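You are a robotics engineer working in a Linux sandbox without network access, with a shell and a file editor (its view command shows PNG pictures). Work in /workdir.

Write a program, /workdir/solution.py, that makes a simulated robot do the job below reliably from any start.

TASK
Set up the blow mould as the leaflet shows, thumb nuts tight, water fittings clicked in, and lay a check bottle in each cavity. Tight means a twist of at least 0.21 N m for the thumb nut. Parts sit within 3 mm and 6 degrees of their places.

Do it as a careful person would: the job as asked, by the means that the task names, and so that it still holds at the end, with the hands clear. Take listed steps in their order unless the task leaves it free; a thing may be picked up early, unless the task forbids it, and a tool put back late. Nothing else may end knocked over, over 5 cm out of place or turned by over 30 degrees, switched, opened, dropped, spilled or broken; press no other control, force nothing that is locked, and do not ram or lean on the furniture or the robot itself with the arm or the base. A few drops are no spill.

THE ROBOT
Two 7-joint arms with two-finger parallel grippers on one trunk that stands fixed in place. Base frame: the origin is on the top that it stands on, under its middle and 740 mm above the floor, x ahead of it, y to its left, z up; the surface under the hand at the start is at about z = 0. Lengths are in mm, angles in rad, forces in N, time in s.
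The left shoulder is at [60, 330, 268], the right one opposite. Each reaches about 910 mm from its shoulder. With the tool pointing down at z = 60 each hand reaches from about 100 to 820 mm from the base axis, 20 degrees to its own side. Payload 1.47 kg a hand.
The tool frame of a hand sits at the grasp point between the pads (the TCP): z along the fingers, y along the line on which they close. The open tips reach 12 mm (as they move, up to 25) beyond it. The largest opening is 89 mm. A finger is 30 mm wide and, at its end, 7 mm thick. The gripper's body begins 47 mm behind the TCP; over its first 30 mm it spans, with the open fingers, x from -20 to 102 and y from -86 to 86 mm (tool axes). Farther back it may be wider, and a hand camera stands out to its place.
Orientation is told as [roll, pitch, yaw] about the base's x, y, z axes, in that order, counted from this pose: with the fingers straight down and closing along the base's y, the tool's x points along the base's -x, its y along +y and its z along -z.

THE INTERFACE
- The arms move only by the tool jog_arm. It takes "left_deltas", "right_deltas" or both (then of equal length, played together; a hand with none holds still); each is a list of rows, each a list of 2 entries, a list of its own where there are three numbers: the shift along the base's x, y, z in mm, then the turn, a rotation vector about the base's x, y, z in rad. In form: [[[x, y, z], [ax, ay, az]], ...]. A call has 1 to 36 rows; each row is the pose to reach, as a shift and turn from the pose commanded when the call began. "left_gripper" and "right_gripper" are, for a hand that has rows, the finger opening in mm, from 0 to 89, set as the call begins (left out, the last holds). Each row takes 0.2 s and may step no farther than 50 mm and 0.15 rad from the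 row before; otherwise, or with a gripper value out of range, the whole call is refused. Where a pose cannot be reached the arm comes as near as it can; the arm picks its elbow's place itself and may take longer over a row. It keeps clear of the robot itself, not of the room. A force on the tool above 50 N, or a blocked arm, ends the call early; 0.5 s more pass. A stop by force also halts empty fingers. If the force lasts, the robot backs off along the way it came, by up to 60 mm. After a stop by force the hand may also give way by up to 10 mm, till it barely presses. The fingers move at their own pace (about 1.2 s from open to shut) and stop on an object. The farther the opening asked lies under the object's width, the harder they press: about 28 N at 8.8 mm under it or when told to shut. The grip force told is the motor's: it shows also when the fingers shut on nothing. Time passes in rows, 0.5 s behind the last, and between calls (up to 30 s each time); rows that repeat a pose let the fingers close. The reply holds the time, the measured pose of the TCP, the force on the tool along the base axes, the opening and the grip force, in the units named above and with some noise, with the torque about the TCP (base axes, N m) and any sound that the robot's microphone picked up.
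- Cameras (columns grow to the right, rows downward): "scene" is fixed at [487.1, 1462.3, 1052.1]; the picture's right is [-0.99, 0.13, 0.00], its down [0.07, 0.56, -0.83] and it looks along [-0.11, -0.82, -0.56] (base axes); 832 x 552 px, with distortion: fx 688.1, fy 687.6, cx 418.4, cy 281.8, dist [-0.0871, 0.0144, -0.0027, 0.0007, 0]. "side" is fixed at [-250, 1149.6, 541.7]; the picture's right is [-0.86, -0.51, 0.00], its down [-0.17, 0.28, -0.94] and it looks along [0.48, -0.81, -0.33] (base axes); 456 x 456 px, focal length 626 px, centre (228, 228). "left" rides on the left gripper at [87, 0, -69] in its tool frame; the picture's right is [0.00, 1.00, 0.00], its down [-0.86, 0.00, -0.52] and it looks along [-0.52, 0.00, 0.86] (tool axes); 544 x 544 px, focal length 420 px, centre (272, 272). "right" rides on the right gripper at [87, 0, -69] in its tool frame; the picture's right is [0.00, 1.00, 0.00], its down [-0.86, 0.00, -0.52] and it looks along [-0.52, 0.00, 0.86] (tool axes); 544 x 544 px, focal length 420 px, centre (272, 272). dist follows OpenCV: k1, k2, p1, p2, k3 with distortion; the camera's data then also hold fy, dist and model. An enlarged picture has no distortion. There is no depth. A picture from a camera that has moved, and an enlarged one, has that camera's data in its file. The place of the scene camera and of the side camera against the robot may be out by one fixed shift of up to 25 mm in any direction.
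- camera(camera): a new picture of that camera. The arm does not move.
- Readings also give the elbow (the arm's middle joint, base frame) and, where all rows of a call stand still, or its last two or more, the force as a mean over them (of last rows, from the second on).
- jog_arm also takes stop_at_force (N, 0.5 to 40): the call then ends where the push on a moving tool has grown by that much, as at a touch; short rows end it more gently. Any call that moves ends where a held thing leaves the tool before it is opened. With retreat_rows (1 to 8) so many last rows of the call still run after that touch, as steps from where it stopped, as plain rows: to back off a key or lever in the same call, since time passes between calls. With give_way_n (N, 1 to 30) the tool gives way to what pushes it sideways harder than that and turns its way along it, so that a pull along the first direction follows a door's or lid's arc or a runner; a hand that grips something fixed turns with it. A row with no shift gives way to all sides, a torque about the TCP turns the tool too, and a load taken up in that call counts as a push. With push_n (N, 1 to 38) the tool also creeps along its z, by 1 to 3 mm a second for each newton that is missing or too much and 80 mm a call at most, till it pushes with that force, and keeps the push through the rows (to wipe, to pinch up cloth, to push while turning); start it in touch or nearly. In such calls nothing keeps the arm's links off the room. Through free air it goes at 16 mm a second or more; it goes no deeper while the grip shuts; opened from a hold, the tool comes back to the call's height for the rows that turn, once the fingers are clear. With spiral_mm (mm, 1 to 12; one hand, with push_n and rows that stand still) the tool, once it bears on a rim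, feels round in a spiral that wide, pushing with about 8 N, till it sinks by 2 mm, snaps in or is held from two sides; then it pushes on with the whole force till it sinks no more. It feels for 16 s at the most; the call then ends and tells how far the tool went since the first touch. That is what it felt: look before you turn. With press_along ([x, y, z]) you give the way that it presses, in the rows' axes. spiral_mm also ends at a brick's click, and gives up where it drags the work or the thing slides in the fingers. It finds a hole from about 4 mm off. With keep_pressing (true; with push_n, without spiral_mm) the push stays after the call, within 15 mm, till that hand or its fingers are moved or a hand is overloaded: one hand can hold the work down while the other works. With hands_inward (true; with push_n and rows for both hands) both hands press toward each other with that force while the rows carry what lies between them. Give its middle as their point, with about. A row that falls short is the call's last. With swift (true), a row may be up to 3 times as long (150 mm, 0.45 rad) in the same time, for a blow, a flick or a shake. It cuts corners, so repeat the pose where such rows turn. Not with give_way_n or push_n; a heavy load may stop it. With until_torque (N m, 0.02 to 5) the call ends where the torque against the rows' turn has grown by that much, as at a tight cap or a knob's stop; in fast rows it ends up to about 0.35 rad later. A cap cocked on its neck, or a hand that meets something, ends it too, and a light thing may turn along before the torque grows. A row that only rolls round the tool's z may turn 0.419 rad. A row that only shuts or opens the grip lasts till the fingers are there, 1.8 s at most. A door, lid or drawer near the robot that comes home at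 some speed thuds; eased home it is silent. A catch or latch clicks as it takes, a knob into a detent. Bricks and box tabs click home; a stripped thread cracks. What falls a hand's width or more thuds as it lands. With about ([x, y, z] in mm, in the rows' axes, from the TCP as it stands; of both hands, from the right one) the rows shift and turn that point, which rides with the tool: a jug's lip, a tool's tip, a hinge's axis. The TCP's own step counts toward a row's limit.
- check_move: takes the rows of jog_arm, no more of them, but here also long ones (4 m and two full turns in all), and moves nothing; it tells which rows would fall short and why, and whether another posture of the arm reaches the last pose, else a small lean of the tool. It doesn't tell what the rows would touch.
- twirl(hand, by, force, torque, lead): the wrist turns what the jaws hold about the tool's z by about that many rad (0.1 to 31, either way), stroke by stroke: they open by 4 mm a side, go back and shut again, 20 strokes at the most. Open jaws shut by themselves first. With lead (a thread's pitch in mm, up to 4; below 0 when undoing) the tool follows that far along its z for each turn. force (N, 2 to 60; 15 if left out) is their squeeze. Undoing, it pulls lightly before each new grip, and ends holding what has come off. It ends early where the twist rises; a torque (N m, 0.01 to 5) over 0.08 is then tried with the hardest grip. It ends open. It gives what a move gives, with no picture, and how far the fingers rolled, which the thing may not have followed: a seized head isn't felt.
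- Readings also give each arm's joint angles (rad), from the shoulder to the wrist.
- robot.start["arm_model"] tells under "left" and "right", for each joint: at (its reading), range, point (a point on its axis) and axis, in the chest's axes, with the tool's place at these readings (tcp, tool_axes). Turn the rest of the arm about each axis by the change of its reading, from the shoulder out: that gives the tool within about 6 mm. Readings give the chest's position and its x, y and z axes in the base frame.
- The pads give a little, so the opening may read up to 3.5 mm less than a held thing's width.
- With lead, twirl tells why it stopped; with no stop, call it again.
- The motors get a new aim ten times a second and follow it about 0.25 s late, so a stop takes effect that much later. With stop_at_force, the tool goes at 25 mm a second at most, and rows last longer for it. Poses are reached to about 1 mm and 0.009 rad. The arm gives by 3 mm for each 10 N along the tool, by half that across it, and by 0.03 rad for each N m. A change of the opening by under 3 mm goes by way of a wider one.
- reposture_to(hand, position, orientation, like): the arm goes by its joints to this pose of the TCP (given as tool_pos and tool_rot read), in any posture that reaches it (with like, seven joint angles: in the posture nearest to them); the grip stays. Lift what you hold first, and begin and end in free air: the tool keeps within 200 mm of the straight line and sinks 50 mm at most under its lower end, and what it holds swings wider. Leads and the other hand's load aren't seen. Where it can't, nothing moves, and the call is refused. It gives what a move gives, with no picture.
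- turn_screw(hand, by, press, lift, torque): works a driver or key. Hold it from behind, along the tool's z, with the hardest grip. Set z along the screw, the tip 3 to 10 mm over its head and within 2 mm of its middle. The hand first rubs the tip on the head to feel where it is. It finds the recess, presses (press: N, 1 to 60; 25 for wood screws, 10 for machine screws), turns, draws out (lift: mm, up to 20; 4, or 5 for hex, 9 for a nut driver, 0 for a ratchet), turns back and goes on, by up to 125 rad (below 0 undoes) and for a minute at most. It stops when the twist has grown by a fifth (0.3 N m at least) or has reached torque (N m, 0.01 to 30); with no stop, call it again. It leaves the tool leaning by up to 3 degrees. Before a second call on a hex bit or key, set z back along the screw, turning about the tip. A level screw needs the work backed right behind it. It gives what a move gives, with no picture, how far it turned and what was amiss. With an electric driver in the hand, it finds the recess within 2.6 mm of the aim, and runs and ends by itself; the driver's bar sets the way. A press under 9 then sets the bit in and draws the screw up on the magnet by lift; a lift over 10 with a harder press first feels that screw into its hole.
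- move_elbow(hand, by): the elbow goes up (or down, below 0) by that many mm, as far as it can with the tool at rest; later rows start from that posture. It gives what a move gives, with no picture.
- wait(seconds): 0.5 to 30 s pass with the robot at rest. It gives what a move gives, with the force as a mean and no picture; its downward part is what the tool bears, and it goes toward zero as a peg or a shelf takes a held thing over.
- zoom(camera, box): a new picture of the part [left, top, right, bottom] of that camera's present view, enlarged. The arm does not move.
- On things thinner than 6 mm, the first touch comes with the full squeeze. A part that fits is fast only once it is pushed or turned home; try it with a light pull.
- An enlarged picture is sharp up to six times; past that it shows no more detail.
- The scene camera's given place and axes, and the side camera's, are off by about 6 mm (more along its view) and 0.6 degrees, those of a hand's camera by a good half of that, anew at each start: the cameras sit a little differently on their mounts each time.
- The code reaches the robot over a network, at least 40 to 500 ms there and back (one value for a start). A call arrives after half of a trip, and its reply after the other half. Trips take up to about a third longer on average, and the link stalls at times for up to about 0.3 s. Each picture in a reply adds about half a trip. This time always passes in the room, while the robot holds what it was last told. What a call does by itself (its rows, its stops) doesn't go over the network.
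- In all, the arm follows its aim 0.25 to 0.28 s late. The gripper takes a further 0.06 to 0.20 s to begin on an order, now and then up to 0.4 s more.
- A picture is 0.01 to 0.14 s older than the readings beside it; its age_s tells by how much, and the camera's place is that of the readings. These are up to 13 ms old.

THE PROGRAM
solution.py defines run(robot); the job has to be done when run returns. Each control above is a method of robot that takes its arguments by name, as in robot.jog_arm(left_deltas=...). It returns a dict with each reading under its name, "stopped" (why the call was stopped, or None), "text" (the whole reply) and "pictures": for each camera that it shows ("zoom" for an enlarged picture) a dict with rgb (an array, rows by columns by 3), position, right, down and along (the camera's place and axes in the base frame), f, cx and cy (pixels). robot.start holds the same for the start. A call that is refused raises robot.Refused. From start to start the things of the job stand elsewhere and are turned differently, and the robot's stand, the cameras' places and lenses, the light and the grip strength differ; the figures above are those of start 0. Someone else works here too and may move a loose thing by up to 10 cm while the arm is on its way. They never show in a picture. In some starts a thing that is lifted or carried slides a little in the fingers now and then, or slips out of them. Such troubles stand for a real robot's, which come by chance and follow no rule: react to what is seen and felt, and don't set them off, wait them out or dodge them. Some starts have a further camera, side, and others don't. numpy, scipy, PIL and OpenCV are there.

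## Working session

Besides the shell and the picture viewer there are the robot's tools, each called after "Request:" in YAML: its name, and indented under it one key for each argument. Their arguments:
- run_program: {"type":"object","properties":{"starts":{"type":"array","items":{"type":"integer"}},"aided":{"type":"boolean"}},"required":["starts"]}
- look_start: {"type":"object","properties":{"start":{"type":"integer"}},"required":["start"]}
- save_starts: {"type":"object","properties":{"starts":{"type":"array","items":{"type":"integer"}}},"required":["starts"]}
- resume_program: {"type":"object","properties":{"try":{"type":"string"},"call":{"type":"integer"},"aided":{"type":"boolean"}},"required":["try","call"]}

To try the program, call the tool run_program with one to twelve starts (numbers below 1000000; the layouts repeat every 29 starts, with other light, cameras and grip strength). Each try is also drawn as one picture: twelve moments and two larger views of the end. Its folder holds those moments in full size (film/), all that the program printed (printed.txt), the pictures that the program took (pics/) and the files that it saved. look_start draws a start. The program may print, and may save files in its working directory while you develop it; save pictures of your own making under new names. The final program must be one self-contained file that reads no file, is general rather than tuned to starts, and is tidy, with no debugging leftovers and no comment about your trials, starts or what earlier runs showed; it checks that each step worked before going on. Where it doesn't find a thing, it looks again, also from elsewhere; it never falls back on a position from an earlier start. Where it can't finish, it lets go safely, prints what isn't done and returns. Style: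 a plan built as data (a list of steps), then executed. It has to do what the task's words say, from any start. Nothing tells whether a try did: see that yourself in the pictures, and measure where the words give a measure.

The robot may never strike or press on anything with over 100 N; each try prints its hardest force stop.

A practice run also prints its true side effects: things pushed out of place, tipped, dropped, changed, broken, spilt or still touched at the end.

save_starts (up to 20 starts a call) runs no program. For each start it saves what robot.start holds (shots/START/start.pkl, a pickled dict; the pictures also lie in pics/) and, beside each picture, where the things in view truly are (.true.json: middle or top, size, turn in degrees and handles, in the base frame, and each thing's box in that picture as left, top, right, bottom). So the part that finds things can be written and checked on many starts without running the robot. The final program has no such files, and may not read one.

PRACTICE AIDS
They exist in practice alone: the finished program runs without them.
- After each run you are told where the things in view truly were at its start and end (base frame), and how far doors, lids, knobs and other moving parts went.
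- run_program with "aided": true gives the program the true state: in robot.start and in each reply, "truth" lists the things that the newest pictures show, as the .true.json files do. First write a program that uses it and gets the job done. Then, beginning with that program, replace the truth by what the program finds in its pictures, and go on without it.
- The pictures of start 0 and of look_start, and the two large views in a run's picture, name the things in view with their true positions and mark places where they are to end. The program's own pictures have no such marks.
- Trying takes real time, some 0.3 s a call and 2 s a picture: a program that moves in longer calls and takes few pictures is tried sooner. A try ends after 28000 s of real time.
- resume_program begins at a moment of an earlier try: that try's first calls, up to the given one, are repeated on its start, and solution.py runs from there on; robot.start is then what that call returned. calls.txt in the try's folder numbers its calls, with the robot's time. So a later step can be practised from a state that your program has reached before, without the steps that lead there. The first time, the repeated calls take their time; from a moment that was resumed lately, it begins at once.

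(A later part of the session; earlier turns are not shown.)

```bash
cd /workdir; cat dev/src/40*.py dev/src/50*.py
```

```text
# ---------------------------------------------------------------- the arms' build

HAND_DOWN = np.diag([-1.0, 1.0, -1.0])
CAMERA = frame((87, 0, -69), np.array([[0, 1, 0], [-0.8551, 0, -0.5185], [-0.5185, 0, 0.8551]]).T)
FOCAL, PIXELS = 420.0, 544
PAD_HALF_WIDTH, PAD_LENGTH, WIDEST = 15.5, 38.0, 89.0
SWIVELS = np.array([0, 0.5, -0.5, 1.0, -1.0, 1.5, -1.5])

# The links of the right arm with all joints at zero: joint, radius, and a path from the base's axis.
LINKS = ((1, 50, [(0, 0, 268), (0, 95, 268), (0, 85, 330), (0, 0, 430)]),
         (2, 47, [(0, 0, 460), (52, 0, 561)]),
         (3, 45, [(52, -75, 561), (-25, 0, 680)]),
         (4, 45, [(-25, 0, 720), (-25, -45, 830), (-25, -55, 903), (-25, 25, 903)]),
         (5, 40, [(-25, 0, 903), (-101, 0, 895), (-101, 0, 985)]))


def tip(gap):
    """How far the finger tips reach beyond the TCP."""
    return np.sqrt(55 ** 2 - (gap / 2 - 9) ** 2) - 30


@functools.cache
def fingers(gap):
    y, z = gap / 2, tip(gap)
    return Kind("fingers", Shape([box for s in SIDES for box in (
        Box((-PAD_HALF_WIDTH, PAD_HALF_WIDTH), (s * y, s * (y + 7)), (z - 40, z)),
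        Box((-8, 8), (s * y, s * (y + 12.5)), (z - 40, z - 8)),
        Box((-13, 13), (s * (y + 1), s * (y + 17)), (z - 54, z - 38)),
        Box((-13, 13), (s * (y + 17), s * (y + 30)), (z - 75, z - 48)),
        Box((-13, 13), (s * (y + 30), s * max(y + 43, 52)), (z - 85, z - 58)))], pitch=3.0))


PALM = Shape([Box((-20, 32), (-52, 52), (-100, -46)), Box((-35, 38), (-52, 52), (-155, -100)),
              Box((76, 112), (-13, 13), (-98, -65)), Box((38, 90), (-10, 10), (-128, -92)),
              Box((-56, -32), (-15, 15), (-118, -82))], pitch=8.0)
PALM_BALLS = np.array([(5, -25, -75, 31), (5, 25, -75, 31), (0, -20, -125, 39), (0, 20, -125, 39),
                       (94, 0, -82, 23), (60, 0, -108, 15), (-42, 0, -100, 20), (0, 0, -15, 22)], float)


class Arm:
    """Kinematics for stacks of joint angles."""

    def __init__(self, start, hand):
        model = start["arm_model"][hand]
        chest = np.array(start["chest position"])
        self.limits, self.points, self.axes = np.array(model["range"]), model["point"] + chest, unit(model["axis"])
        self.tool = frame(model["tcp"] + chest, turn(rotvec(np.transpose(model["tool_axes"]))))
        links, self.tool = self.links(-np.array(model["at"]))
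        self.points, self.axes = self.joints(links)
        self.base = self.points[0] * (1, 1, 0)
        self.mirror = np.where(np.arange(7) % 2, 1, np.sign(self.axes[0, 2]))
        balls = [(joint, radius, a + t * (np.subtract(b, a))) for joint, radius, path in LINKS
                 for a, b in zip(path, path[1:]) for t in steps(0, 1, 45 / norm(np.subtract(b, a)))]
        self.ball_joints = np.array([b[0] for b in balls] + [6] * len(PALM_BALLS))
        self.ball_radii = np.array([b[1] for b in balls] + list(PALM_BALLS[:, 3]))
        self.ball_points = np.vstack([self.base + np.array([b[2] for b in balls]) * (1, self.mirror[0], 1),
                                      apply(self.tool, PALM_BALLS[:, :3])])
        apart = self.ball_joints - self.ball_joints[:, None]
        self.ball_pairs = np.nonzero((apart >= 3) | ((apart == 2) & (self.ball_joints[:, None] == 4)))

    def links(self, q):
        """How each link is moved from where it is with all joints at zero, and the tool's pose."""
        moves = np.zeros((*q.shape, 4, 4))
        spins = turn((q[..., None] * self.axes).reshape(-1, 3)).reshape(*q.shape, 3, 3)
        moves[..., :3, :3], moves[..., 3, 3] = spins, 1
        moves[..., :3, 3] = self.points - (spins @ self.points[..., None])[..., 0]
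        for i in range(1, 7):
            moves[..., i, :, :] = moves[..., i - 1, :, :] @ moves[..., i, :, :]
        return moves, moves[..., 6, :, :] @ self.tool

    def joints(self, links):
        spins = links[..., :3, :3]
        return (spins @ self.points[..., None])[..., 0] + links[..., :3, 3], (spins @ self.axes[..., None])[..., 0]

    def pose(self, q):
        return self.links(q)[1]

    def balls(self, q):
        """The centres of the balls that stand for the arm and the hand."""
        links = self.links(q)[0][..., self.ball_joints, :, :]
        return (links[..., :3, :3] @ self.ball_points[..., None])[..., 0] + links[..., :3, 3]

    def own_clearance(self, balls):
        a, b = self.ball_pairs
        return (norm(balls[..., a, :] - balls[..., b, :], axis=-1) - self.ball_radii[a] - self.ball_radii[b]).min(-1)

    def solve(self, poses, q):
        """Joint angles for the poses, found from q with its third angle kept, and which of them are usable."""
        q, free = q.copy(), [0, 1, 3, 4, 5, 6]
        active = np.arange(len(q))
        for _ in range(30):
            links, tools = self.links(q[active])
            miss = np.hstack([(poses[active, :3, 3] - tools[:, :3, 3]) / 300,
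                              rotvec(poses[active, :3, :3] @ tools[:, :3, :3].transpose(0, 2, 1))])
            points, axes = self.joints(links)
            rows = np.concatenate([np.cross(axes, tools[:, None, :3, 3] - points) / 300, axes], -1)[:, free]
            step = np.linalg.solve(rows @ rows.transpose(0, 2, 1) + 1e-3 * np.eye(6), rows @ miss[..., None])[..., 0]
            q[active[:, None], free] += step / np.maximum(1, abs(step).max(1, keepdims=True) / 0.5)
            active = active[norm(miss, axis=1) > 2e-3]
            if not len(active):
                break
        q[:, [0, 4, 6]] = (q[:, [0, 4, 6]] + np.pi) % (2 * np.pi) - np.pi
        usable = ((q > self.limits[:, 0] + 0.06) & (q < self.limits[:, 1] - 0.06)).all(1) & (q[:, 3] > 0.6)
        usable[active] = False
        return q, usable

    def seeds(self, poses, swivel):
        """Joint angles from which to solve: elbow up, the arm turned toward the wrist."""
        wrist = poses[:, :3, 3] - 247 * poses[:, :3, 2] - self.base
        azimuth = np.arctan2(wrist[:, 1], wrist[:, 0])
        q = np.tile([0, -0.1, swivel, 1.9, 0, 1.3, 0], (len(poses), 1))
        q[:, 0] = azimuth - swivel
        left = rotvec(self.pose(q * self.mirror)[:, :3, :3].transpose(0, 2, 1) @ poses[:, :3, :3])
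        q[:, 6] = left[:, 2]
        return q * self.mirror
# ---------------------------------------------------------------- the room and the robot in it

WALL = 770.0
CRUISE = 75.0       # on its way the hand stays above this height, and so above any loose part


def way_out(tools):
    """The most upward direction in the plane of the pads."""
    return unit(Z - tools[..., 2, 1:2] * tools[..., :3, 1])


class Room:
    """The bench and the things on it, as far as they are known."""

    def __init__(self, arms):
        self.things = [Thing(ARM_COLUMN, frame(arm.base)) for arm in arms] + [Thing(POLE, frame())]

    def all_of(self, *kinds):
        return [thing for thing in self.things if thing.kind in kinds]

    def besides(self, *some):
        return [thing for thing in self.things if thing not in some]

    def distance(self, points, ignore=(), reach=20.0, bench=True):
        """How far each point is from the nearest thing, up to reach."""
        flat = points.reshape(-1, 3)
        x, y, z = columns = flat.T.copy()
        d = np.minimum(np.minimum(z if bench else reach, WALL - x), reach)
        least, most = columns.min(1, initial=np.inf), columns.max(1, initial=-np.inf)
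        for thing in self.besides(*ignore):
            corners, margin = apply(thing.pose, thing.shape.corners), reach + thing.kind.berth
            low, high = corners.min(0) - margin, corners.max(0) + margin
            if (least < high).all() and (most > low).all():
                near = np.flatnonzero((z < high[2]) & (y > low[1]) & (y < high[1]) & (x > low[0]) & (x < high[0]))
                to_thing = thing.shape.bulk_distance(apply(inv(thing.pose), flat[near]))
                d[near] = np.minimum(d[near], to_thing - thing.kind.berth)
        return d.reshape(points.shape[:-1])

    def touch(self, thing):
        """The gap between a thing and the rest, below zero where they overlap."""
        skin = apply(thing.pose, thing.shape.skin)
        near = [other for other in self.besides(thing)
                if norm(other.middle - thing.middle) < other.shape.radius + thing.shape.radius + 10]
        return min([skin[:, 2].min()] + [o.shape.distance(apply(inv(o.pose), skin)).min() for o in near])


class Rig:
    """The robot. One hand works at a time while the other is parked."""

    def __init__(self, robot):
        self.robot, self.reading = robot, robot.start
        self.arms = {hand: Arm(robot.start, hand) for hand in HANDS}
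        self.cameras = {hand: Camera(np.eye(4)) for hand in HANDS}
        self.aims = {hand: self.tool(hand) for hand in HANDS}
        self.room = Room(self.arms.values())
        self.parking = {hand: self.arms[hand].mirror * (-0.7 * side, -0.2, 2.1 * side, 1.4, 0, 1.6, 0)
                        for hand, side in zip(HANDS, SIDES)}
        self.parked, self.hand = set(), HANDS[0]
        self.held, self.grasp, self.held_gap = None, None, 0.0

    # ---- readings

    def tool(self, hand=None):
        hand = hand or self.hand
        axes = Rotation.from_euler("xyz", self.reading[f"{hand}_tool_rot"]).as_matrix() @ HAND_DOWN
        return frame(self.reading[f"{hand}_tool_pos"], axes)

    def joints(self, hand=None):
        return np.array(self.reading[f"{hand or self.hand}_joint angles"])

    @property
    def gap(self):
        return self.reading[f"{self.hand}_finger_gap"]

    @property
    def force(self):
        return np.array(self.reading[f"{self.hand}_contact_force"])

    @property
    def aim(self):
        return self.aims[self.hand]

    # ---- single calls

    def command(self, name, aim, **arguments):
        """Make a call that should leave the working hand at aim."""
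        try:
            self.reading = getattr(self.robot, name)(**arguments)
        except self.robot.Refused as refusal:
            raise Trouble(f"{name} was refused: {refusal}") from refusal
        fell_short = self.reading["stopped"] or "out of reach" in self.reading["text"]
        self.aims[self.hand] = self.tool() if fell_short or aim is None else aim
        if self.held:
            self.held.pose = self.tool() @ inv(self.grasp)
            if self.gap < self.held_gap - 4:
                thing, self.held = self.held, None
                raise Lost(thing, "slipped out of the fingers")
        return self.reading

    def rows(self, pose, pace):
        shift, spin = pose[:3, 3] - self.aim[:3, 3], rotvec(pose[:3, :3] @ self.aim[:3, :3].T)
        count = int(np.clip(np.ceil(max(norm(shift) / pace, norm(spin) / 0.12)), 1, 36))
        return {f"{self.hand}_deltas": [[(shift * k / count).tolist(), (spin * k / count).tolist()]
                                        for k in range(1, count + 1)]}

    def glide(self, pose, pace=25.0, **options):
        """Move in a straight line by pace mm a row. Tells whether the move ran to its end."""
        start, way = self.aim, (pose - self.aim)[:3, 3]
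        reply = self.command("jog_arm", pose, **self.rows(pose, pace), **options)
        if "on the row's line" in reply["text"]:
            self.aims[self.hand] = between(start, pose, (self.tool() - start)[:3, 3] @ way / (way @ way + 1e-9))
        return not reply["stopped"] and "out of reach" not in reply["text"]

    def approach(self, pose, way, last, force=4.0):
        """Come to a pose against a direction, carefully over the last mm. Tells whether nothing was in the way."""
        if not self.glide(shifted(pose, way * last), 5, stop_at_force=force):
            return False
        offset = self.trim()
        self.glide(shifted(pose, offset), 2.5, stop_at_force=force)
        return norm((self.tool() - pose)[:3, 3]) < 2.5

    def trim(self):
        """Aim off by part of the error with which the tool stands. Gives that offset."""
        offset = 0.6 * (self.aim - self.tool())[:3, 3]
        if norm(offset) < 0.3:
            return 0 * offset
        self.glide(shifted(self.aim, offset))
        return offset

    def rise(self):
        """Draw the hand, with what it holds, up to where it can travel."""
        lowest, way = apply(self.aim, self.load())[:, 2].min(), way_out(self.aim)
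        if lowest < CRUISE - 1:
            self.glide(shifted(self.aim, way * (CRUISE - lowest) / way[2]), 10)

    def take(self, thing, grip):
        """Note that the jaws have shut on a thing, and so have centred and squared it."""
        slide = (inv(thing.pose @ grip) @ self.tool())[:3, 3] * (1, 0, 1)
        self.held, self.grasp, self.held_gap = thing, grip @ frame(slide), self.gap

    def can_glide(self, pose):
        return "fall short" not in self.robot.check_move(**self.rows(pose, 25.0))["text"]

    def stand(self, rows, aim=None, **options):
        """Rows that stand still."""
        return self.command("jog_arm", aim, **{f"{self.hand}_deltas": [[[0, 0, 0], [0, 0, 0]]] * rows}, **options)

    def jaws(self, gap):
        self.stand(1, self.aim, **{f"{self.hand}_gripper": float(np.clip(gap, 0, WIDEST))})

    def view(self, point=None, half=None):
        """A picture from the working hand, enlarged to half mm around a point if one is given."""
        camera = self.cameras[self.hand]
        if point is None:
            picture = self.robot.camera(camera=self.hand)["pictures"][self.hand]
        else:
            p = apply(inv(self.tool() @ CAMERA @ camera.correction), point)
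            size = int(np.clip(2 * FOCAL * half / p[2], PIXELS / 6, PIXELS))
            corner = np.clip(PIXELS / 2 + FOCAL * p[:2] / p[2] - size / 2, 0, PIXELS - size).astype(int)
            picture = self.robot.zoom(camera=self.hand, box=[*corner.tolist(), *(corner + size).tolist()])
            picture = picture["pictures"]["zoom"]
        balls = [ball for hand, arm in self.arms.items()
                 for ball, joint in zip(zip(arm.balls(self.joints(hand)), arm.ball_radii), arm.ball_joints)
                 if joint < 4 or hand != self.hand]
        return View(picture, camera, [Thing(fingers(round(self.gap)), self.tool())], balls)

    # ---- clearances

    def arm_clearance(self, hand, q):
        """The room that the links have, for a stack of postures, with the other arm parked."""
        arm, other = self.arms[hand], HANDS[hand == "left"]
        balls, outer = arm.balls(q), (arm.ball_joints >= 3) & (arm.ball_joints <= 5)
        to_room = self.room.distance(balls[:, outer], reach=75) - arm.ball_radii[outer]
        parked = self.arms[other].balls(self.parking[other])
        to_other = norm(balls[:, :, None] - parked, axis=-1) - arm.ball_radii[:, None] - arm.ball_radii
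        return np.minimum.reduce([arm.own_clearance(balls), to_room.min(1) - 5, to_other.min((1, 2)) - 15])

    def hand_clearance(self, poses, gap, ignore=(), reach=20.0):
        """The room that the hand has, for a stack of poses."""
        to_fingers = self.room.distance(apply(poses, fingers(round(gap)).shape.skin), ignore, reach)
        to_palm = self.room.distance(apply(poses, PALM.skin), ignore, reach + 3) - 3
        return np.minimum(to_fingers.min(1), to_palm.min(1))

    def postures(self, hand, *stations):
        """For each run through the stations (stacks of poses): the posture at the first, and a cost of the run."""
        arm, count = self.arms[hand], len(stations[0])
        best, costs = np.zeros((count, 7)), np.full(count, np.inf)
        for swivel in SWIVELS:
            wanted = np.flatnonzero(costs > abs(swivel))
            q, first = arm.seeds(stations[0][wanted], swivel), None
            cost = np.full(len(wanted), abs(swivel))
            for poses in stations:
                last, (q, usable) = q, arm.solve(poses[wanted], q)
                usable &= first is None or abs(q - last).max(1) < 1.0
                room = np.full(len(q), -np.inf)
                room[usable] = self.arm_clearance(hand, q[usable])
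                to_stop = np.minimum(q - arm.limits[:, 0], arm.limits[:, 1] - q).min(1)
                cost += np.where(room < 2, np.inf, np.maximum(0, 1 - room / 25))
                cost += 2 * np.maximum(0, 0.3 - to_stop) + np.maximum(0, 1.0 - q[:, 3])
                first = q if first is None else first
            better = cost < costs[wanted]
            best[wanted[better]], costs[wanted[better]] = first[better], cost[better]
        return best, costs

    # ---- travelling

    def load(self):
        """Points of the working hand and of what it holds, in the tool's frame."""
        points = [fingers(round(self.gap)).shape.skin[::3], PALM.skin]
        if self.held:
            points.append(apply(inv(self.grasp), self.held.shape.skin))
        return np.vstack(points)

    def leeway(self, q):
        points = apply(self.arms[self.hand].pose(q), self.load())
        to_room = self.room.distance(points, [self.held], 25).min(1)
        return np.minimum.reduce([to_room, points[..., 2].min(1) - CRUISE + 15, self.arm_clearance(self.hand, q) + 5])

    def route(self, goal):
        """Postures from here to the goal, as low as will do, between which the joints may move evenly."""
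        arm, ends = self.arms[self.hand], np.array([self.joints(), goal])
        needed = min(15, self.leeway(ends).min() - 2)
        middle = ends.mean(0)
        middle[[1, 3, 4, 5]] = -0.2, 1.7, 0, 1.5
        for detour, lift in itertools.product(([], [middle]), (0, 25, 60, 110, 180, 260)):
            raised, usable = arm.solve(shifted(arm.pose(ends), Z * lift), ends)
            raised = np.where(usable[:, None] & (abs(raised - ends) < 1.5).all(1, keepdims=True), raised, ends)
            way = [ends[0], raised[0], *detour, raised[1], ends[1]]
            legs = [(a, b) for a, b in zip(way, way[1:]) if abs(a - b).max() > 0.005] or [ends]
            if all(self.leeway(np.linspace(a, b, 2 + int(abs(a - b).max() / 0.06))).min() > needed for a, b in legs):
                return [q for a, b in legs for q in np.linspace(a, b, 2 + int(abs(a - b)[:6].max() / 1.1))[1:]]
        raise Trouble("the arm finds no clear way")

    def travel(self, hand, goal, pose=None):
        """Bring a hand to a posture, after parking the other. With pose, the tool ends exactly there."""
        other = HANDS[hand == "left"]
        if other not in self.parked:
            self.hand = other
            self.follow(self.route(self.parking[other]))
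            self.parked.add(other)
        self.hand = hand
        self.parked.discard(hand)
        self.follow(self.route(goal), pose)

    def follow(self, route, last_pose=None):
        for q in route:
            pose = last_pose if q is route[-1] and last_pose is not None else self.arms[self.hand].pose(q)
            angles = Rotation.from_matrix(pose[:3, :3] @ HAND_DOWN).as_euler("xyz")
            reply = self.command("reposture_to", pose, hand=self.hand, position=pose[:3, 3].tolist(),
                                 orientation=angles.tolist(), like=q.tolist())
            if reply["stopped"]:
                raise Trouble(f"the arm was stopped on its way: {reply['stopped']}")
```

```bash
cd /workdir; cat dev/src/60*.py dev/src/70*.py
```

```text
# ---------------------------------------------------------------- looking about

def looking_poses(point, distances, leans, yaws):
    """Tool poses whose camera looks at a point, leaning from the vertical by each of the leans."""
    poses = []
    for distance, lean, yaw in itertools.product(distances, leans, yaws):
        camera = frame(axes=turn(Z * yaw) @ turn(Y * (0.545 - lean)) @ HAND_DOWN) @ frame(axes=CAMERA[:3, :3])
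        poses.append(shifted(camera, point - distance * camera[:3, 2]) @ inv(CAMERA))
    return np.array(poses)


class Eyes:
    """Finds things with the hand cameras and keeps the room up to date."""

    def __init__(self, rig):
        self.rig, self.room, self.bench, self.mould = rig, rig.room, None, None
        self.doubts = []
        self.mould_for = {}     # the mould's pose by each arm's own measure

    def go_look(self, poses, costs, hands=HANDS):
        """Bring a hand to the best of some looking poses that it can reach."""
        rig, options = self.rig, []
        clear = (rig.hand_clearance(poses, WIDEST) > 14) & (apply(poses, PALM.skin)[..., 2].min(1) > CRUISE + 60)
        for hand in hands:
            postures, strain = rig.postures(hand, poses)
            way = abs(postures - rig.joints(hand)).max(1)
            total = np.where(clear, costs + 0.5 * strain + 0.08 * way + 0.5 * (hand != rig.hand), np.inf)
            options += [(total[i], hand, postures[i]) for i in np.flatnonzero(np.isfinite(total))]
        for _, hand, posture in sorted(options, key=lambda option: option[0])[:6]:
            with contextlib.suppress(Trouble):
                rig.travel(hand, posture)
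                if rig.gap < WIDEST - 3:
                    rig.jaws(WIDEST)
                return
        raise Trouble("no hand gets to a place from which to look")

    def look_at(self, point, half, earlier=(), hands=HANDS, distance=320, lean=0.55, ignore=()):
        """A picture of half mm around a point, from a side that the earlier views did not have."""
        poses = looking_poses(point, [distance], (0.25, 0.545, 0.8), circle(12))
        eyes = (poses @ CAMERA)[:, :3, 3]
        marks = point + np.vstack([8 * sphere(8), ring(0 * Z, 20, 12)[:, :3]])
        marks = marks[self.room.distance(marks, ignore) > 0]
        seen = in_sight(np.tile(marks, (len(eyes), 1)), np.repeat(eyes, len(marks), 0), self.room.besides(*ignore))
        costs = 0.3 * (~seen).reshape(len(eyes), -1).sum(1) + 1.5 * abs(np.arccos(unit(eyes - point)[:, 2]) - lean)
        for view in earlier:
            costs += 3 * np.maximum(0, 0.8 - np.arccos(np.clip(unit(eyes - point) @ unit(view.eye - point), -1, 1)))
        self.go_look(poses, costs, hands)
        return self.rig.view(point, half)

    def look_down(self, x, y, height=500.0, yaw=0.0):
        """A wide picture of the bench around a spot."""
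        leans, yaws = (0, 0.2, 0.4), yaw + np.array([0, 0.3, -0.3, 0.7, -0.7, 1.5, -1.5, np.pi])
        costs = np.add.outer(4 * np.array(leans), 1.5 * abs(yaws - yaw)).ravel()
        self.go_look(looking_poses(np.array([x, y, 0.0]), [height], leans, yaws), costs,
                     [HANDS[y < 0]] if self.mould is None else HANDS)
        return self.rig.view()

    def fit_flat(self, kind, pose, views, span):
        """How well, and at what level pose within span mm of a guess, a large thing suits the views."""
        others = [thing for thing in self.room.things if thing.kind is not kind or kind is BAR]
        near = [shifted(turned(pose, Z * t, pose[:3, 3]), shift) for t in (-0.04, 0, 0.04)
                for shift in grid(*[steps(-span, span, 4)] * 2, [0])]
        pose = scan(kind.shape, pose, np.array(near), views, 2.5, others)
        pose = refine(kind.shape, pose, views, ON_LEVEL, others, (6, 4, 3))
        return agreement(kind.shape, pose, views, others, 2.5), pose

    def find_flat(self, overview, kind, height, level=0.0):
        """Add the large flat thing whose top, at that height, shows in the overview as a grey oblong."""
        top = kind.shape.solids[0]
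        for spot in overview.oblongs(*(top.high - top.low)[:2], height, self.room.all_of(MOULD, TRAY, BAR)):
            fits = [self.fit_flat(kind, spot @ frame(Z * level, turn(Z * yaw)), overview.views, 24)
                    for yaw in ((0,) if kind is BAR else (0, np.pi))]
            score, pose = max(fits, key=lambda fit: fit[0])
            if score > 0.55:
                self.room.things.append(Thing(kind, pose))
                return self.room.things[-1]
        return None

    def calibrate(self, wide_views):
        """Fit the mounts of both cameras, and the mould's pose, to pictures of the mould."""
        spots = ((0, 100, 0.25), (-40, 0, 0.8), (40, -60, 0.545), (0, 0, 0.25), (-30, 60, 0.545), (0, -90, 0.545))
        for hand, side in zip(HANDS[::-1], SIDES[::-1]):
            views, wide = [], [view for view in wide_views if view.camera is self.rig.cameras[hand]]
            for x, y, lean in spots:
                point = apply(self.mould.pose, (x, side * y, MOULD_TOP + 10))
                views.append(self.look_at(point, 200, views, [hand], distance=260, lean=lean))
                pose = adjust_camera(MOULD.shape, self.mould.pose, views + wide) if len(views) > 2 else None
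                if pose is not None and sum(agreement(MOULD.shape, pose, [view]) > 0.5 for view in views) > 2:
                    self.mould_for[hand] = pose
                    break
            else:
                raise Trouble(f"the {hand} camera's pictures of the mould do not agree")
        self.mould.pose = between(*self.mould_for.values())

    def survey(self):
        """Find the mould, calibrate the cameras on it, and find everything else."""
        views = [self.look_down(290, y) for y in (-130, 130)]
        for view in views:
            view.camera.tint = bench_tint([view])
        for more in ((), (-380, 380), (0,)):
            views += [self.look_down(330, y) for y in more]
            self.mould = self.find_flat(Overview(views), MOULD, MOULD_TOP)
            if self.mould:
                break
        else:
            raise Trouble("the mould is not to be seen")
        middle = self.mould.pose[1, 3]
        views += [self.look_down(310, middle + y) for y in (500, 250, 0, -250, -500)]
        for camera in self.rig.cameras.values():
            camera.tint = bench_tint([view for view in views if view.camera is camera])
        behind = frame(self.mould.pose[:3, 3] + 260 * X, LEAFLET_LEAN)
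        leaflet = Thing(LEAFLET, self.fit_flat(LEAFLET, behind, views, 40)[1])
        self.room.things.append(leaflet)
        self.calibrate(views)
        leaflet.pose = self.fit_flat(LEAFLET, leaflet.pose, views, 12)[1]
        self.bench = Overview(views).bench()
        self.gather(views)
        self.search()

    def missing(self):
        return [kind for kind in (*SMALL_KINDS, BAR) if len(self.room.all_of(kind)) < kind.count]

    def search(self, near=None):
        """Look over the bench, first near a point, until no part is missing. In the end the doubtful ones count."""
        ys = self.mould.pose[1, 3] + np.array([500, 250, 0, -250, -500])
        rounds = [[(310, y, 500, 0) for y in ys], [(x, y, 400, yaw) for x, yaw in ((170, 1.5), (470, -1.5)) for y in ys]]
        if near is not None:
            rounds.insert(0, [(np.clip(near[0], 200, 450), near[1] + y, 450, 0) for y in (-70, 70)])
        for spots in rounds:
            views = []
            for spot in spots if self.missing() else ():
                with contextlib.suppress(Trouble):
                    views.append(self.look_down(*spot))
            if views:
                self.forget_moved(views)
                self.gather(views)
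        for thing in sorted(self.doubts, key=lambda doubt: -doubt.merit):
            if thing.kind in self.missing() and self.room.touch(thing) > -3:
                self.room.things.append(thing)
        self.doubts = []

    def forget_moved(self, views):
        """Take those loose things out of the room that the views no longer show in their places."""
        for thing in self.room.all_of(*SMALL_KINDS, BAR, TRAY):
            others, marks = self.room.besides(thing), apply(thing.pose, thing.shape.skin[::5])
            clear = [view for view in views if view.sees(marks, others).mean() > 0.6
                     and not robot_mask(view)[view.silhouette([thing])].any()]
            if clear and not thing.placed and agreement(thing.shape, thing.pose, clear, others, 1.2) < 0.25:
                self.room.things.remove(thing)

    def find_again(self, thing):
        """Look for a thing where it last was, and then farther off."""
        self.room.things.remove(thing)
        last = thing.middle
        if self.room.touch(thing) > 5:
            last = self.resting_point(last + np.outer(np.arange(0, last[2], 2), -Z))
        found = self.check_lead([thing.kind], last)
        if found:
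            found.rechecked = norm(found.middle - thing.middle) < 3
        self.search(last)

    def inspect(self, kinds, point):
        """Look at a point from two or three sides, and tell what is there."""
        radius, views, thing = max(kind.shape.radius for kind in kinds), [], None
        for lean in (0.55, 0.55, 0.25):
            aim = thing.middle if thing else point
            views.append(self.look_at(aim, 28 + radius, views, [self.rig.hand] if views else HANDS, lean=lean))
            if len(views) > 1:
                thing = identify(kinds, point, views, self.room)
                if thing and thing.merit > CERTAIN and thing.is_level:
                    break
        return thing

    def check_lead(self, kinds, point):
        """Add the thing that is at a point to the room, or keep it in mind if it is doubtful."""
        with contextlib.suppress(Trouble):
            thing = self.inspect(kinds, point)
            if thing and thing.merit > LIKELY:
                self.room.things.append(thing)
                return thing
            self.doubts += [thing] if thing else []
        return None

    def gather_flat(self, views):
        """Find the tray with its bottles, and the bars on their rest."""
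        overview = Overview(views)
        tray = not self.room.all_of(TRAY) and self.find_flat(overview, TRAY, 18)
        while BAR in self.missing() and self.find_flat(overview, BAR, 20, level=16):
            bars = [bar for bar in self.room.all_of(BAR) if not bar.placed]
            if len(bars) == BAR.count and not self.room.all_of(BAR_REST):
                rest = frame((bars[0].middle + bars[1].middle) * (0.5, 0.5, 0), bars[0].pose[:3, :3])
                rest = refine(BAR_REST.shape, rest, views, ON_LEVEL, bars, (5, 3, 2))
                self.room.things.append(Thing(BAR_REST, rest))
        for y in (-40, 40):
            if tray and BOTTLE in self.missing():
                self.check_lead([BOTTLE], apply(tray.pose, (73, y, 42)))

    def gather(self, views):
        """Inspect what the views show besides the known things, until no part is missing."""
        self.gather_flat(views)
        masks = [unexplained(view, self.room, self.bench) for view in views]
        for cue in masks[0]:
            duds = []
            while len(duds) < 5:
                kinds = [kind for kind in self.missing() if cue in (kind.colour.replace("clear", "grey"), "sharp")]
                leads = [(area, self.aim_point(view, pixel)) for view, mask in zip(views, masks)
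                         for area, pixel in blobs(view, mask[cue]) if kinds and area > 30]
                leads = [lead for lead in leads if all(norm(lead[1] - dud) > 20 for dud in duds)]
                if not leads:
                    break
                point = max(leads, key=lambda lead: lead[0])[1]
                thing = self.check_lead(kinds, point)
                if thing is None:
                    duds.append(point)
                    continue
                for view, mask in zip(views, masks):
                    covered = view.silhouette([thing], 5)
                    for layer in mask.values():
                        layer &= ~covered

    def resting_point(self, points):
        """The first of some falling points at which a small thing would lie on what is there."""
        below = points - Z * 17
        return points[np.argmax(self.room.distance(below, self.room.all_of(ARM_COLUMN, POLE, LEAFLET)) < 0)]

    def aim_point(self, view, pixel):
        return self.resting_point(view.on_level(np.tile(pixel, (40, 1)), np.linspace(100, 0, 40)[:, None]))

    # ---- close looks from where the hand is

    def sight(self, thing, span):
        """The thing as one picture shows it within span mm of where it is taken to be, with its merit."""
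        view, others = self.rig.view(thing.middle, thing.shape.radius + span + 8), self.room.besides(thing)
        shifts = grid(*[steps(-span, span, 1)] * 2, [0])
        scanned = scan(thing.shape, thing.pose, shifted(np.tile(thing.pose, (len(shifts), 1, 1)), shifts),
                       [view], 0.7, others)
        fits = [refine(thing.shape, pose, [view], ON_LEVEL, others, (1.6, 1.0, 0.6, 0.4))
                for pose in (thing.pose, scanned)]
        scores = [agreement(thing.shape, pose, [view], others, 0.5) for pose in fits]
        better = int(scores[1] > scores[0] + 0.03)
        return Thing(thing.kind, fits[better], (view,), scores[better])

    def check_grasp(self):
        """Measure how the held thing sits in the fingers."""
        rig, thing, tool = self.rig, self.rig.held, self.rig.tool()
        view, others = rig.view(thing.middle, thing.shape.radius + 14), self.room.besides(thing)
        pads = apply(tool, Z * (tip(rig.gap) - 6))
        slides = grid(steps(-8, 8, 1), [0], steps(-12, 12, 1)) @ tool[:3, :3].T
        near = np.vstack([shifted(np.tile(turned(thing.pose, tool[:3, 1] * t, pads), (len(slides), 1, 1)), slides)
                          for t in steps(-0.3, 0.3, 0.06)])
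        scanned = scan(thing.shape, thing.pose, near, [view], 0.6, others)
        freedom = np.kron(np.eye(2), tool[:3, :3]) @ np.diag([1.0, 0.3, 1.0, 0.004, 0.05, 0.004])
        fits = [refine(thing.shape, pose, [view], freedom, others, (1.6, 1.0, 0.6, 0.4, 0.3))
                for pose in (thing.pose, scanned)]
        scores = [agreement(thing.shape, pose, [view], others) for pose in fits]
        better = int(scores[1] > scores[0] + 0.03)
        if scores[better] < 0.35:
            raise Trouble(f"the {thing.kind.name} does not sit in the fingers as it should")
        thing.pose, rig.grasp = fits[better], inv(fits[better]) @ tool

    def mould_error(self, point):
        """The correction that a picture from here gives for places on the mould near a point."""
        view, others = self.rig.view(point, 90), self.room.besides(self.mould)
        known = self.mould_for[self.rig.hand]
        pose = refine(MOULD.shape, known, [view], ON_LEVEL / 8, others, (1.6, 1.0, 0.6, 0.4))
        is_sound = norm(apply(pose @ inv(known), point) - point) < 2.5 and agreement(
            MOULD.shape, pose, [view], others) > 0.4
        return (pose if is_sound else known) @ inv(self.mould.pose)
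# ---------------------------------------------------------------- planning how to move a thing

DEPTHS = (4, 5.5, 7, 9, 11, 14, 17, 20, 24, 29)     # how far the finger tips reach onto a thing
OFFSETS = (0, 5, -5, 9, -9, 12, -12)                # how far the pads stand aside
STEEPEST = 1.62

Grip = namedtuple("Grip", "cost pose width")                # the tool's pose in the thing's frame
Stop = namedtuple("Stop", "cost place opening posture")     # the thing's pose at one end of a move
Move = namedtuple("Move", "cost hand grip start end")


@functools.cache
def grips(kind):
    """Every way to hold a kind. The cost grows as the hold gets shorter, shallower or more lopsided."""
    found = []
    for hold, pitch in itertools.product(kind.holds, np.arange(24) * np.pi / 12):
        z = turn(hold.axis * pitch) @ -Z
        axes = np.column_stack([np.cross(hold.axis, z), hold.axis, z])
        patch, middle = hold.patch @ axes, kind.shape.middle @ axes
        for depth, offset in itertools.product(DEPTHS, OFFSETS):
            front = patch[:, 2].min() + depth
            reached = patch[(patch[:, 2] < front - 0.5) & (patch[:, 2] > front - PAD_LENGTH)]
            origin = np.array([reached[:, 0].mean() + offset, 0, front - tip(hold.width)])
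            touched = reached[abs(reached[:, 0] - origin[0]) < PAD_HALF_WIDTH - 2]
            if len(touched) > 5:
                centre = touched.mean(0)
                cost = 3 / norm(touched.std(0)) + 3 / (front - centre[2]) + 0.02 * norm(centre - middle)
                found.append(Grip(cost + 0.04 * abs(offset), frame(axes @ origin, axes), hold.width))
    return found


def fits_in_hand(kind, grip):
    skin = apply(inv(grip.pose), kind.shape.skin)
    return fingers(round(grip.width)).shape.bulk_distance(skin).min() > -0.7 and PALM.bulk_distance(skin).min() > 4


def is_axial(grip):
    return grip.pose[2, 2] < -0.999 and norm(grip.pose[:2, 3]) < 0.1


def hover_over(tools, places, kind):
    """The tool poses, on the way out, at which the hand and what it holds are high enough to travel."""
    hand = np.vstack([fingers(20).shape.corners, PALM.corners])
    lowest = np.minimum(apply(tools, hand)[..., 2].min(-1), apply(places, kind.shape.corners)[..., 2].min(-1))
    way = way_out(tools)
    return shifted(tools, way * (np.maximum(CRUISE - lowest, 25) / way[..., 2])[..., None])


def tilt_cost(tools):
    tilt = np.arccos(np.clip(-tools[..., 2, 2], -1, 1))
    return np.where((tilt < STEEPEST) & (abs(tools[..., 2, 1]) < 0.8), 1.1 * tilt + abs(tools[..., 2, 1]), np.inf)


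def squared(thing):
    """A thing's pose, with a round one turned about its axis so that its y axis is level."""
    if not thing.kind.is_round:
        return thing.pose
    z = thing.pose[:3, 2]
    y = unit(np.cross(z, X) if abs(z[2]) > 0.997 else np.cross(Z, z))
    return frame(thing.pose[:3, 3], np.column_stack([np.cross(y, z), y, z]))


class Planner:
    """Chooses the hand, the grip and the postures with which a thing goes from one place to another."""

    def __init__(self, rig, eyes):
        self.rig, self.room, self.eyes = rig, rig.room, eyes
        self.failed = []        # the hands and tool poses that did not work

    def elbow_room(self, thing, grip, places, spares):
        """For each place: a cost for how tight it is for the hand, and the best opening of the jaws."""
        tools = places @ grip.pose
        costs, openings = tilt_cost(tools), np.zeros(len(tools))
        left = np.flatnonzero(np.isfinite(costs) & (apply(tools, PALM.corners)[..., 2].min(1) > 4))
        shut = self.rig.hand_clearance(tools[left], grip.width, [thing], 7) if len(left) else np.zeros(0)
        left, shut, room = left[shut > 0.8], shut[shut > 0.8], np.zeros(len(tools))
        for spare in spares if len(left) else ():
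            way = np.array([shifted(tools[left], way_out(tools[left]) * d) for d in (0, 14, 35, 70)])
            clear = self.rig.hand_clearance(way.reshape(-1, 4, 4), grip.width + 2 * spare, [thing], 7)
            clear = np.minimum(clear.reshape(len(way), -1).min(0), np.minimum(shut, spare))
            better = clear > room[left]
            room[left[better]], openings[left[better]] = clear[better], grip.width + 2 * spare
        return np.where(room > 0.8, costs + np.maximum(0, 6 - room) ** 2 / 16, np.inf), openings

    def best_stop(self, hand, thing, grip, places, costs, openings):
        usable = np.flatnonzero(np.isfinite(costs))
        tools = places[usable] @ grip.pose
        postures, strain = self.rig.postures(hand, hover_over(tools, places[usable], thing.kind), tools)
        total = costs[usable] + strain + 0.08 * abs(postures - self.rig.joints(hand)).max(1)
        for other_hand, tool in self.failed:
            alike = norm(rotvec(tools[:, :3, :3] @ tool[:3, :3].T), axis=1) < 0.35
            total += 1.5 * (other_hand == hand) * (alike & (norm(tools[:, :3, 3] - tool[:3, 3], axis=1) < 20))
        i = total.argmin()
        return Stop(total[i], places[usable[i]], openings[usable[i]], postures[i])

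    def roomy_grips(self, thing, starts, ends, axial):
        """The grips, good ones first, for which the hand has room at both ends of a move."""
        choice = [grip for grip in grips(thing.kind) if is_axial(grip) or not axial]
        poses = np.array([grip.pose for grip in choice])[:, None]
        bounds = [grip.cost for grip in choice] + tilt_cost(starts @ poses).min(1) + tilt_cost(ends @ poses).min(1)
        for grip in (choice[i] for i in bounds.argsort() if np.isfinite(bounds[i])):
            at_start = self.elbow_room(thing, grip, starts, (7, 4.5, 3))
            if np.isfinite(at_start[0].min()) and fits_in_hand(thing.kind, grip):
                at_end = self.elbow_room(thing, grip, ends, (5, 3))
                if np.isfinite(at_end[0].min()):
                    yield grip.cost + at_start[0].min() + at_end[0].min(), grip, at_start, at_end

    def direct(self, thing, ends, axial=False):
        """The best move that takes a thing to one of some poses, if there is one."""
        starts, moves = squared(thing) @ np.array(thing.kind.likes), []
        options = self.roomy_grips(thing, starts, ends, axial)
        for round_ in range(8):
            batch = sorted(itertools.islice(options, 24), key=lambda option: option[0])
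            for cost, grip, at_start, at_end in batch:
                if moves and cost > min(moves)[0] - 0.5:
                    break
                for hand in HANDS:
                    start = self.best_stop(hand, thing, grip, starts, *at_start)
                    end = np.isfinite(start.cost) and self.best_stop(hand, thing, grip, ends, *at_end)
                    if end and np.isfinite(end.cost):
                        total = grip.cost + start.cost + end.cost + 0.3 * (hand != self.rig.hand)
                        moves.append(Move(total + 1e-9 * len(moves), hand, grip, start, end))
            if not batch or (moves and min(moves).cost < 5 + round_):
                break
        return min(moves, default=None)

    def free_spots(self, thing):
        """A few spots on the bench that have much room around them and suit both arms."""
        low, high = self.eyes.bench
        spots = grid(steps(140, 520, 20), steps(low[1] + 120, high[1] - 120, 20), [10])
        room = self.room.distance(spots, [thing], thing.shape.radius + 90, bench=False) - thing.shape.radius
        reaches = np.array([norm(spots - arm.base, axis=1) for arm in self.rig.arms.values()])
        merits = room - 0.15 * abs(reaches.min(0) - 390) - 0.1 * np.maximum(0, reaches.max(0) - 680)
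        merits -= 0.04 * norm(spots - thing.middle, axis=1) + 1000 * (room < 12)
        for _ in range(3):
            best = spots[merits.argmax()]
            merits[norm(spots - best, axis=1) < 150] = -np.inf
            yield best * (1, 1, 0)

    def resting_places(self, thing):
        """For each way to rest that is no worse than the present one, and each free spot: the poses there."""
        kind = thing.kind
        tilt = angle(thing.pose[:3, :3] @ kind.rests[0], Z)
        ledges = apply(self.eyes.mould.pose, grid([75, -55], [125, -125], [MOULD_TOP]))
        for up in kind.rests:
            gain, is_usual = tilt - angle(up, kind.rests[0]), up is kind.rests[0]
            rolls = kind.likes[::12] if kind.is_round and abs(up[2]) < 1 else kind.likes[:1]
            poses = np.array([frame(axes=turn(Z * yaw) @ turn(swing(up, Z))) @ roll
                              for yaw in circle(12) + np.pi / 12 for roll in rolls])
            centred = -apply(poses, kind.shape.middle[None])[:, 0] * (1, 1, 0)
            poses = shifted(poses, centred - np.outer(apply(poses, kind.shape.corners)[..., 2].min(1), Z))
            if is_usual or gain > -0.4:
                yield from (shifted(poses, spot) for spot in self.free_spots(thing))
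            if not is_usual and gain > 1:     # the mould's edge leaves room for a hand that lies level
                yield from (shifted(poses, spot) for spot in ledges)

    def by_way_of_bench(self, thing):
        """A move that sets a thing down where and how it is easier to take."""
        for places in self.resting_places(thing):
            move = self.direct(thing, places)
            if move:
                return move
        raise Trouble(f"no hand gets hold of the {thing.kind.name}")
```

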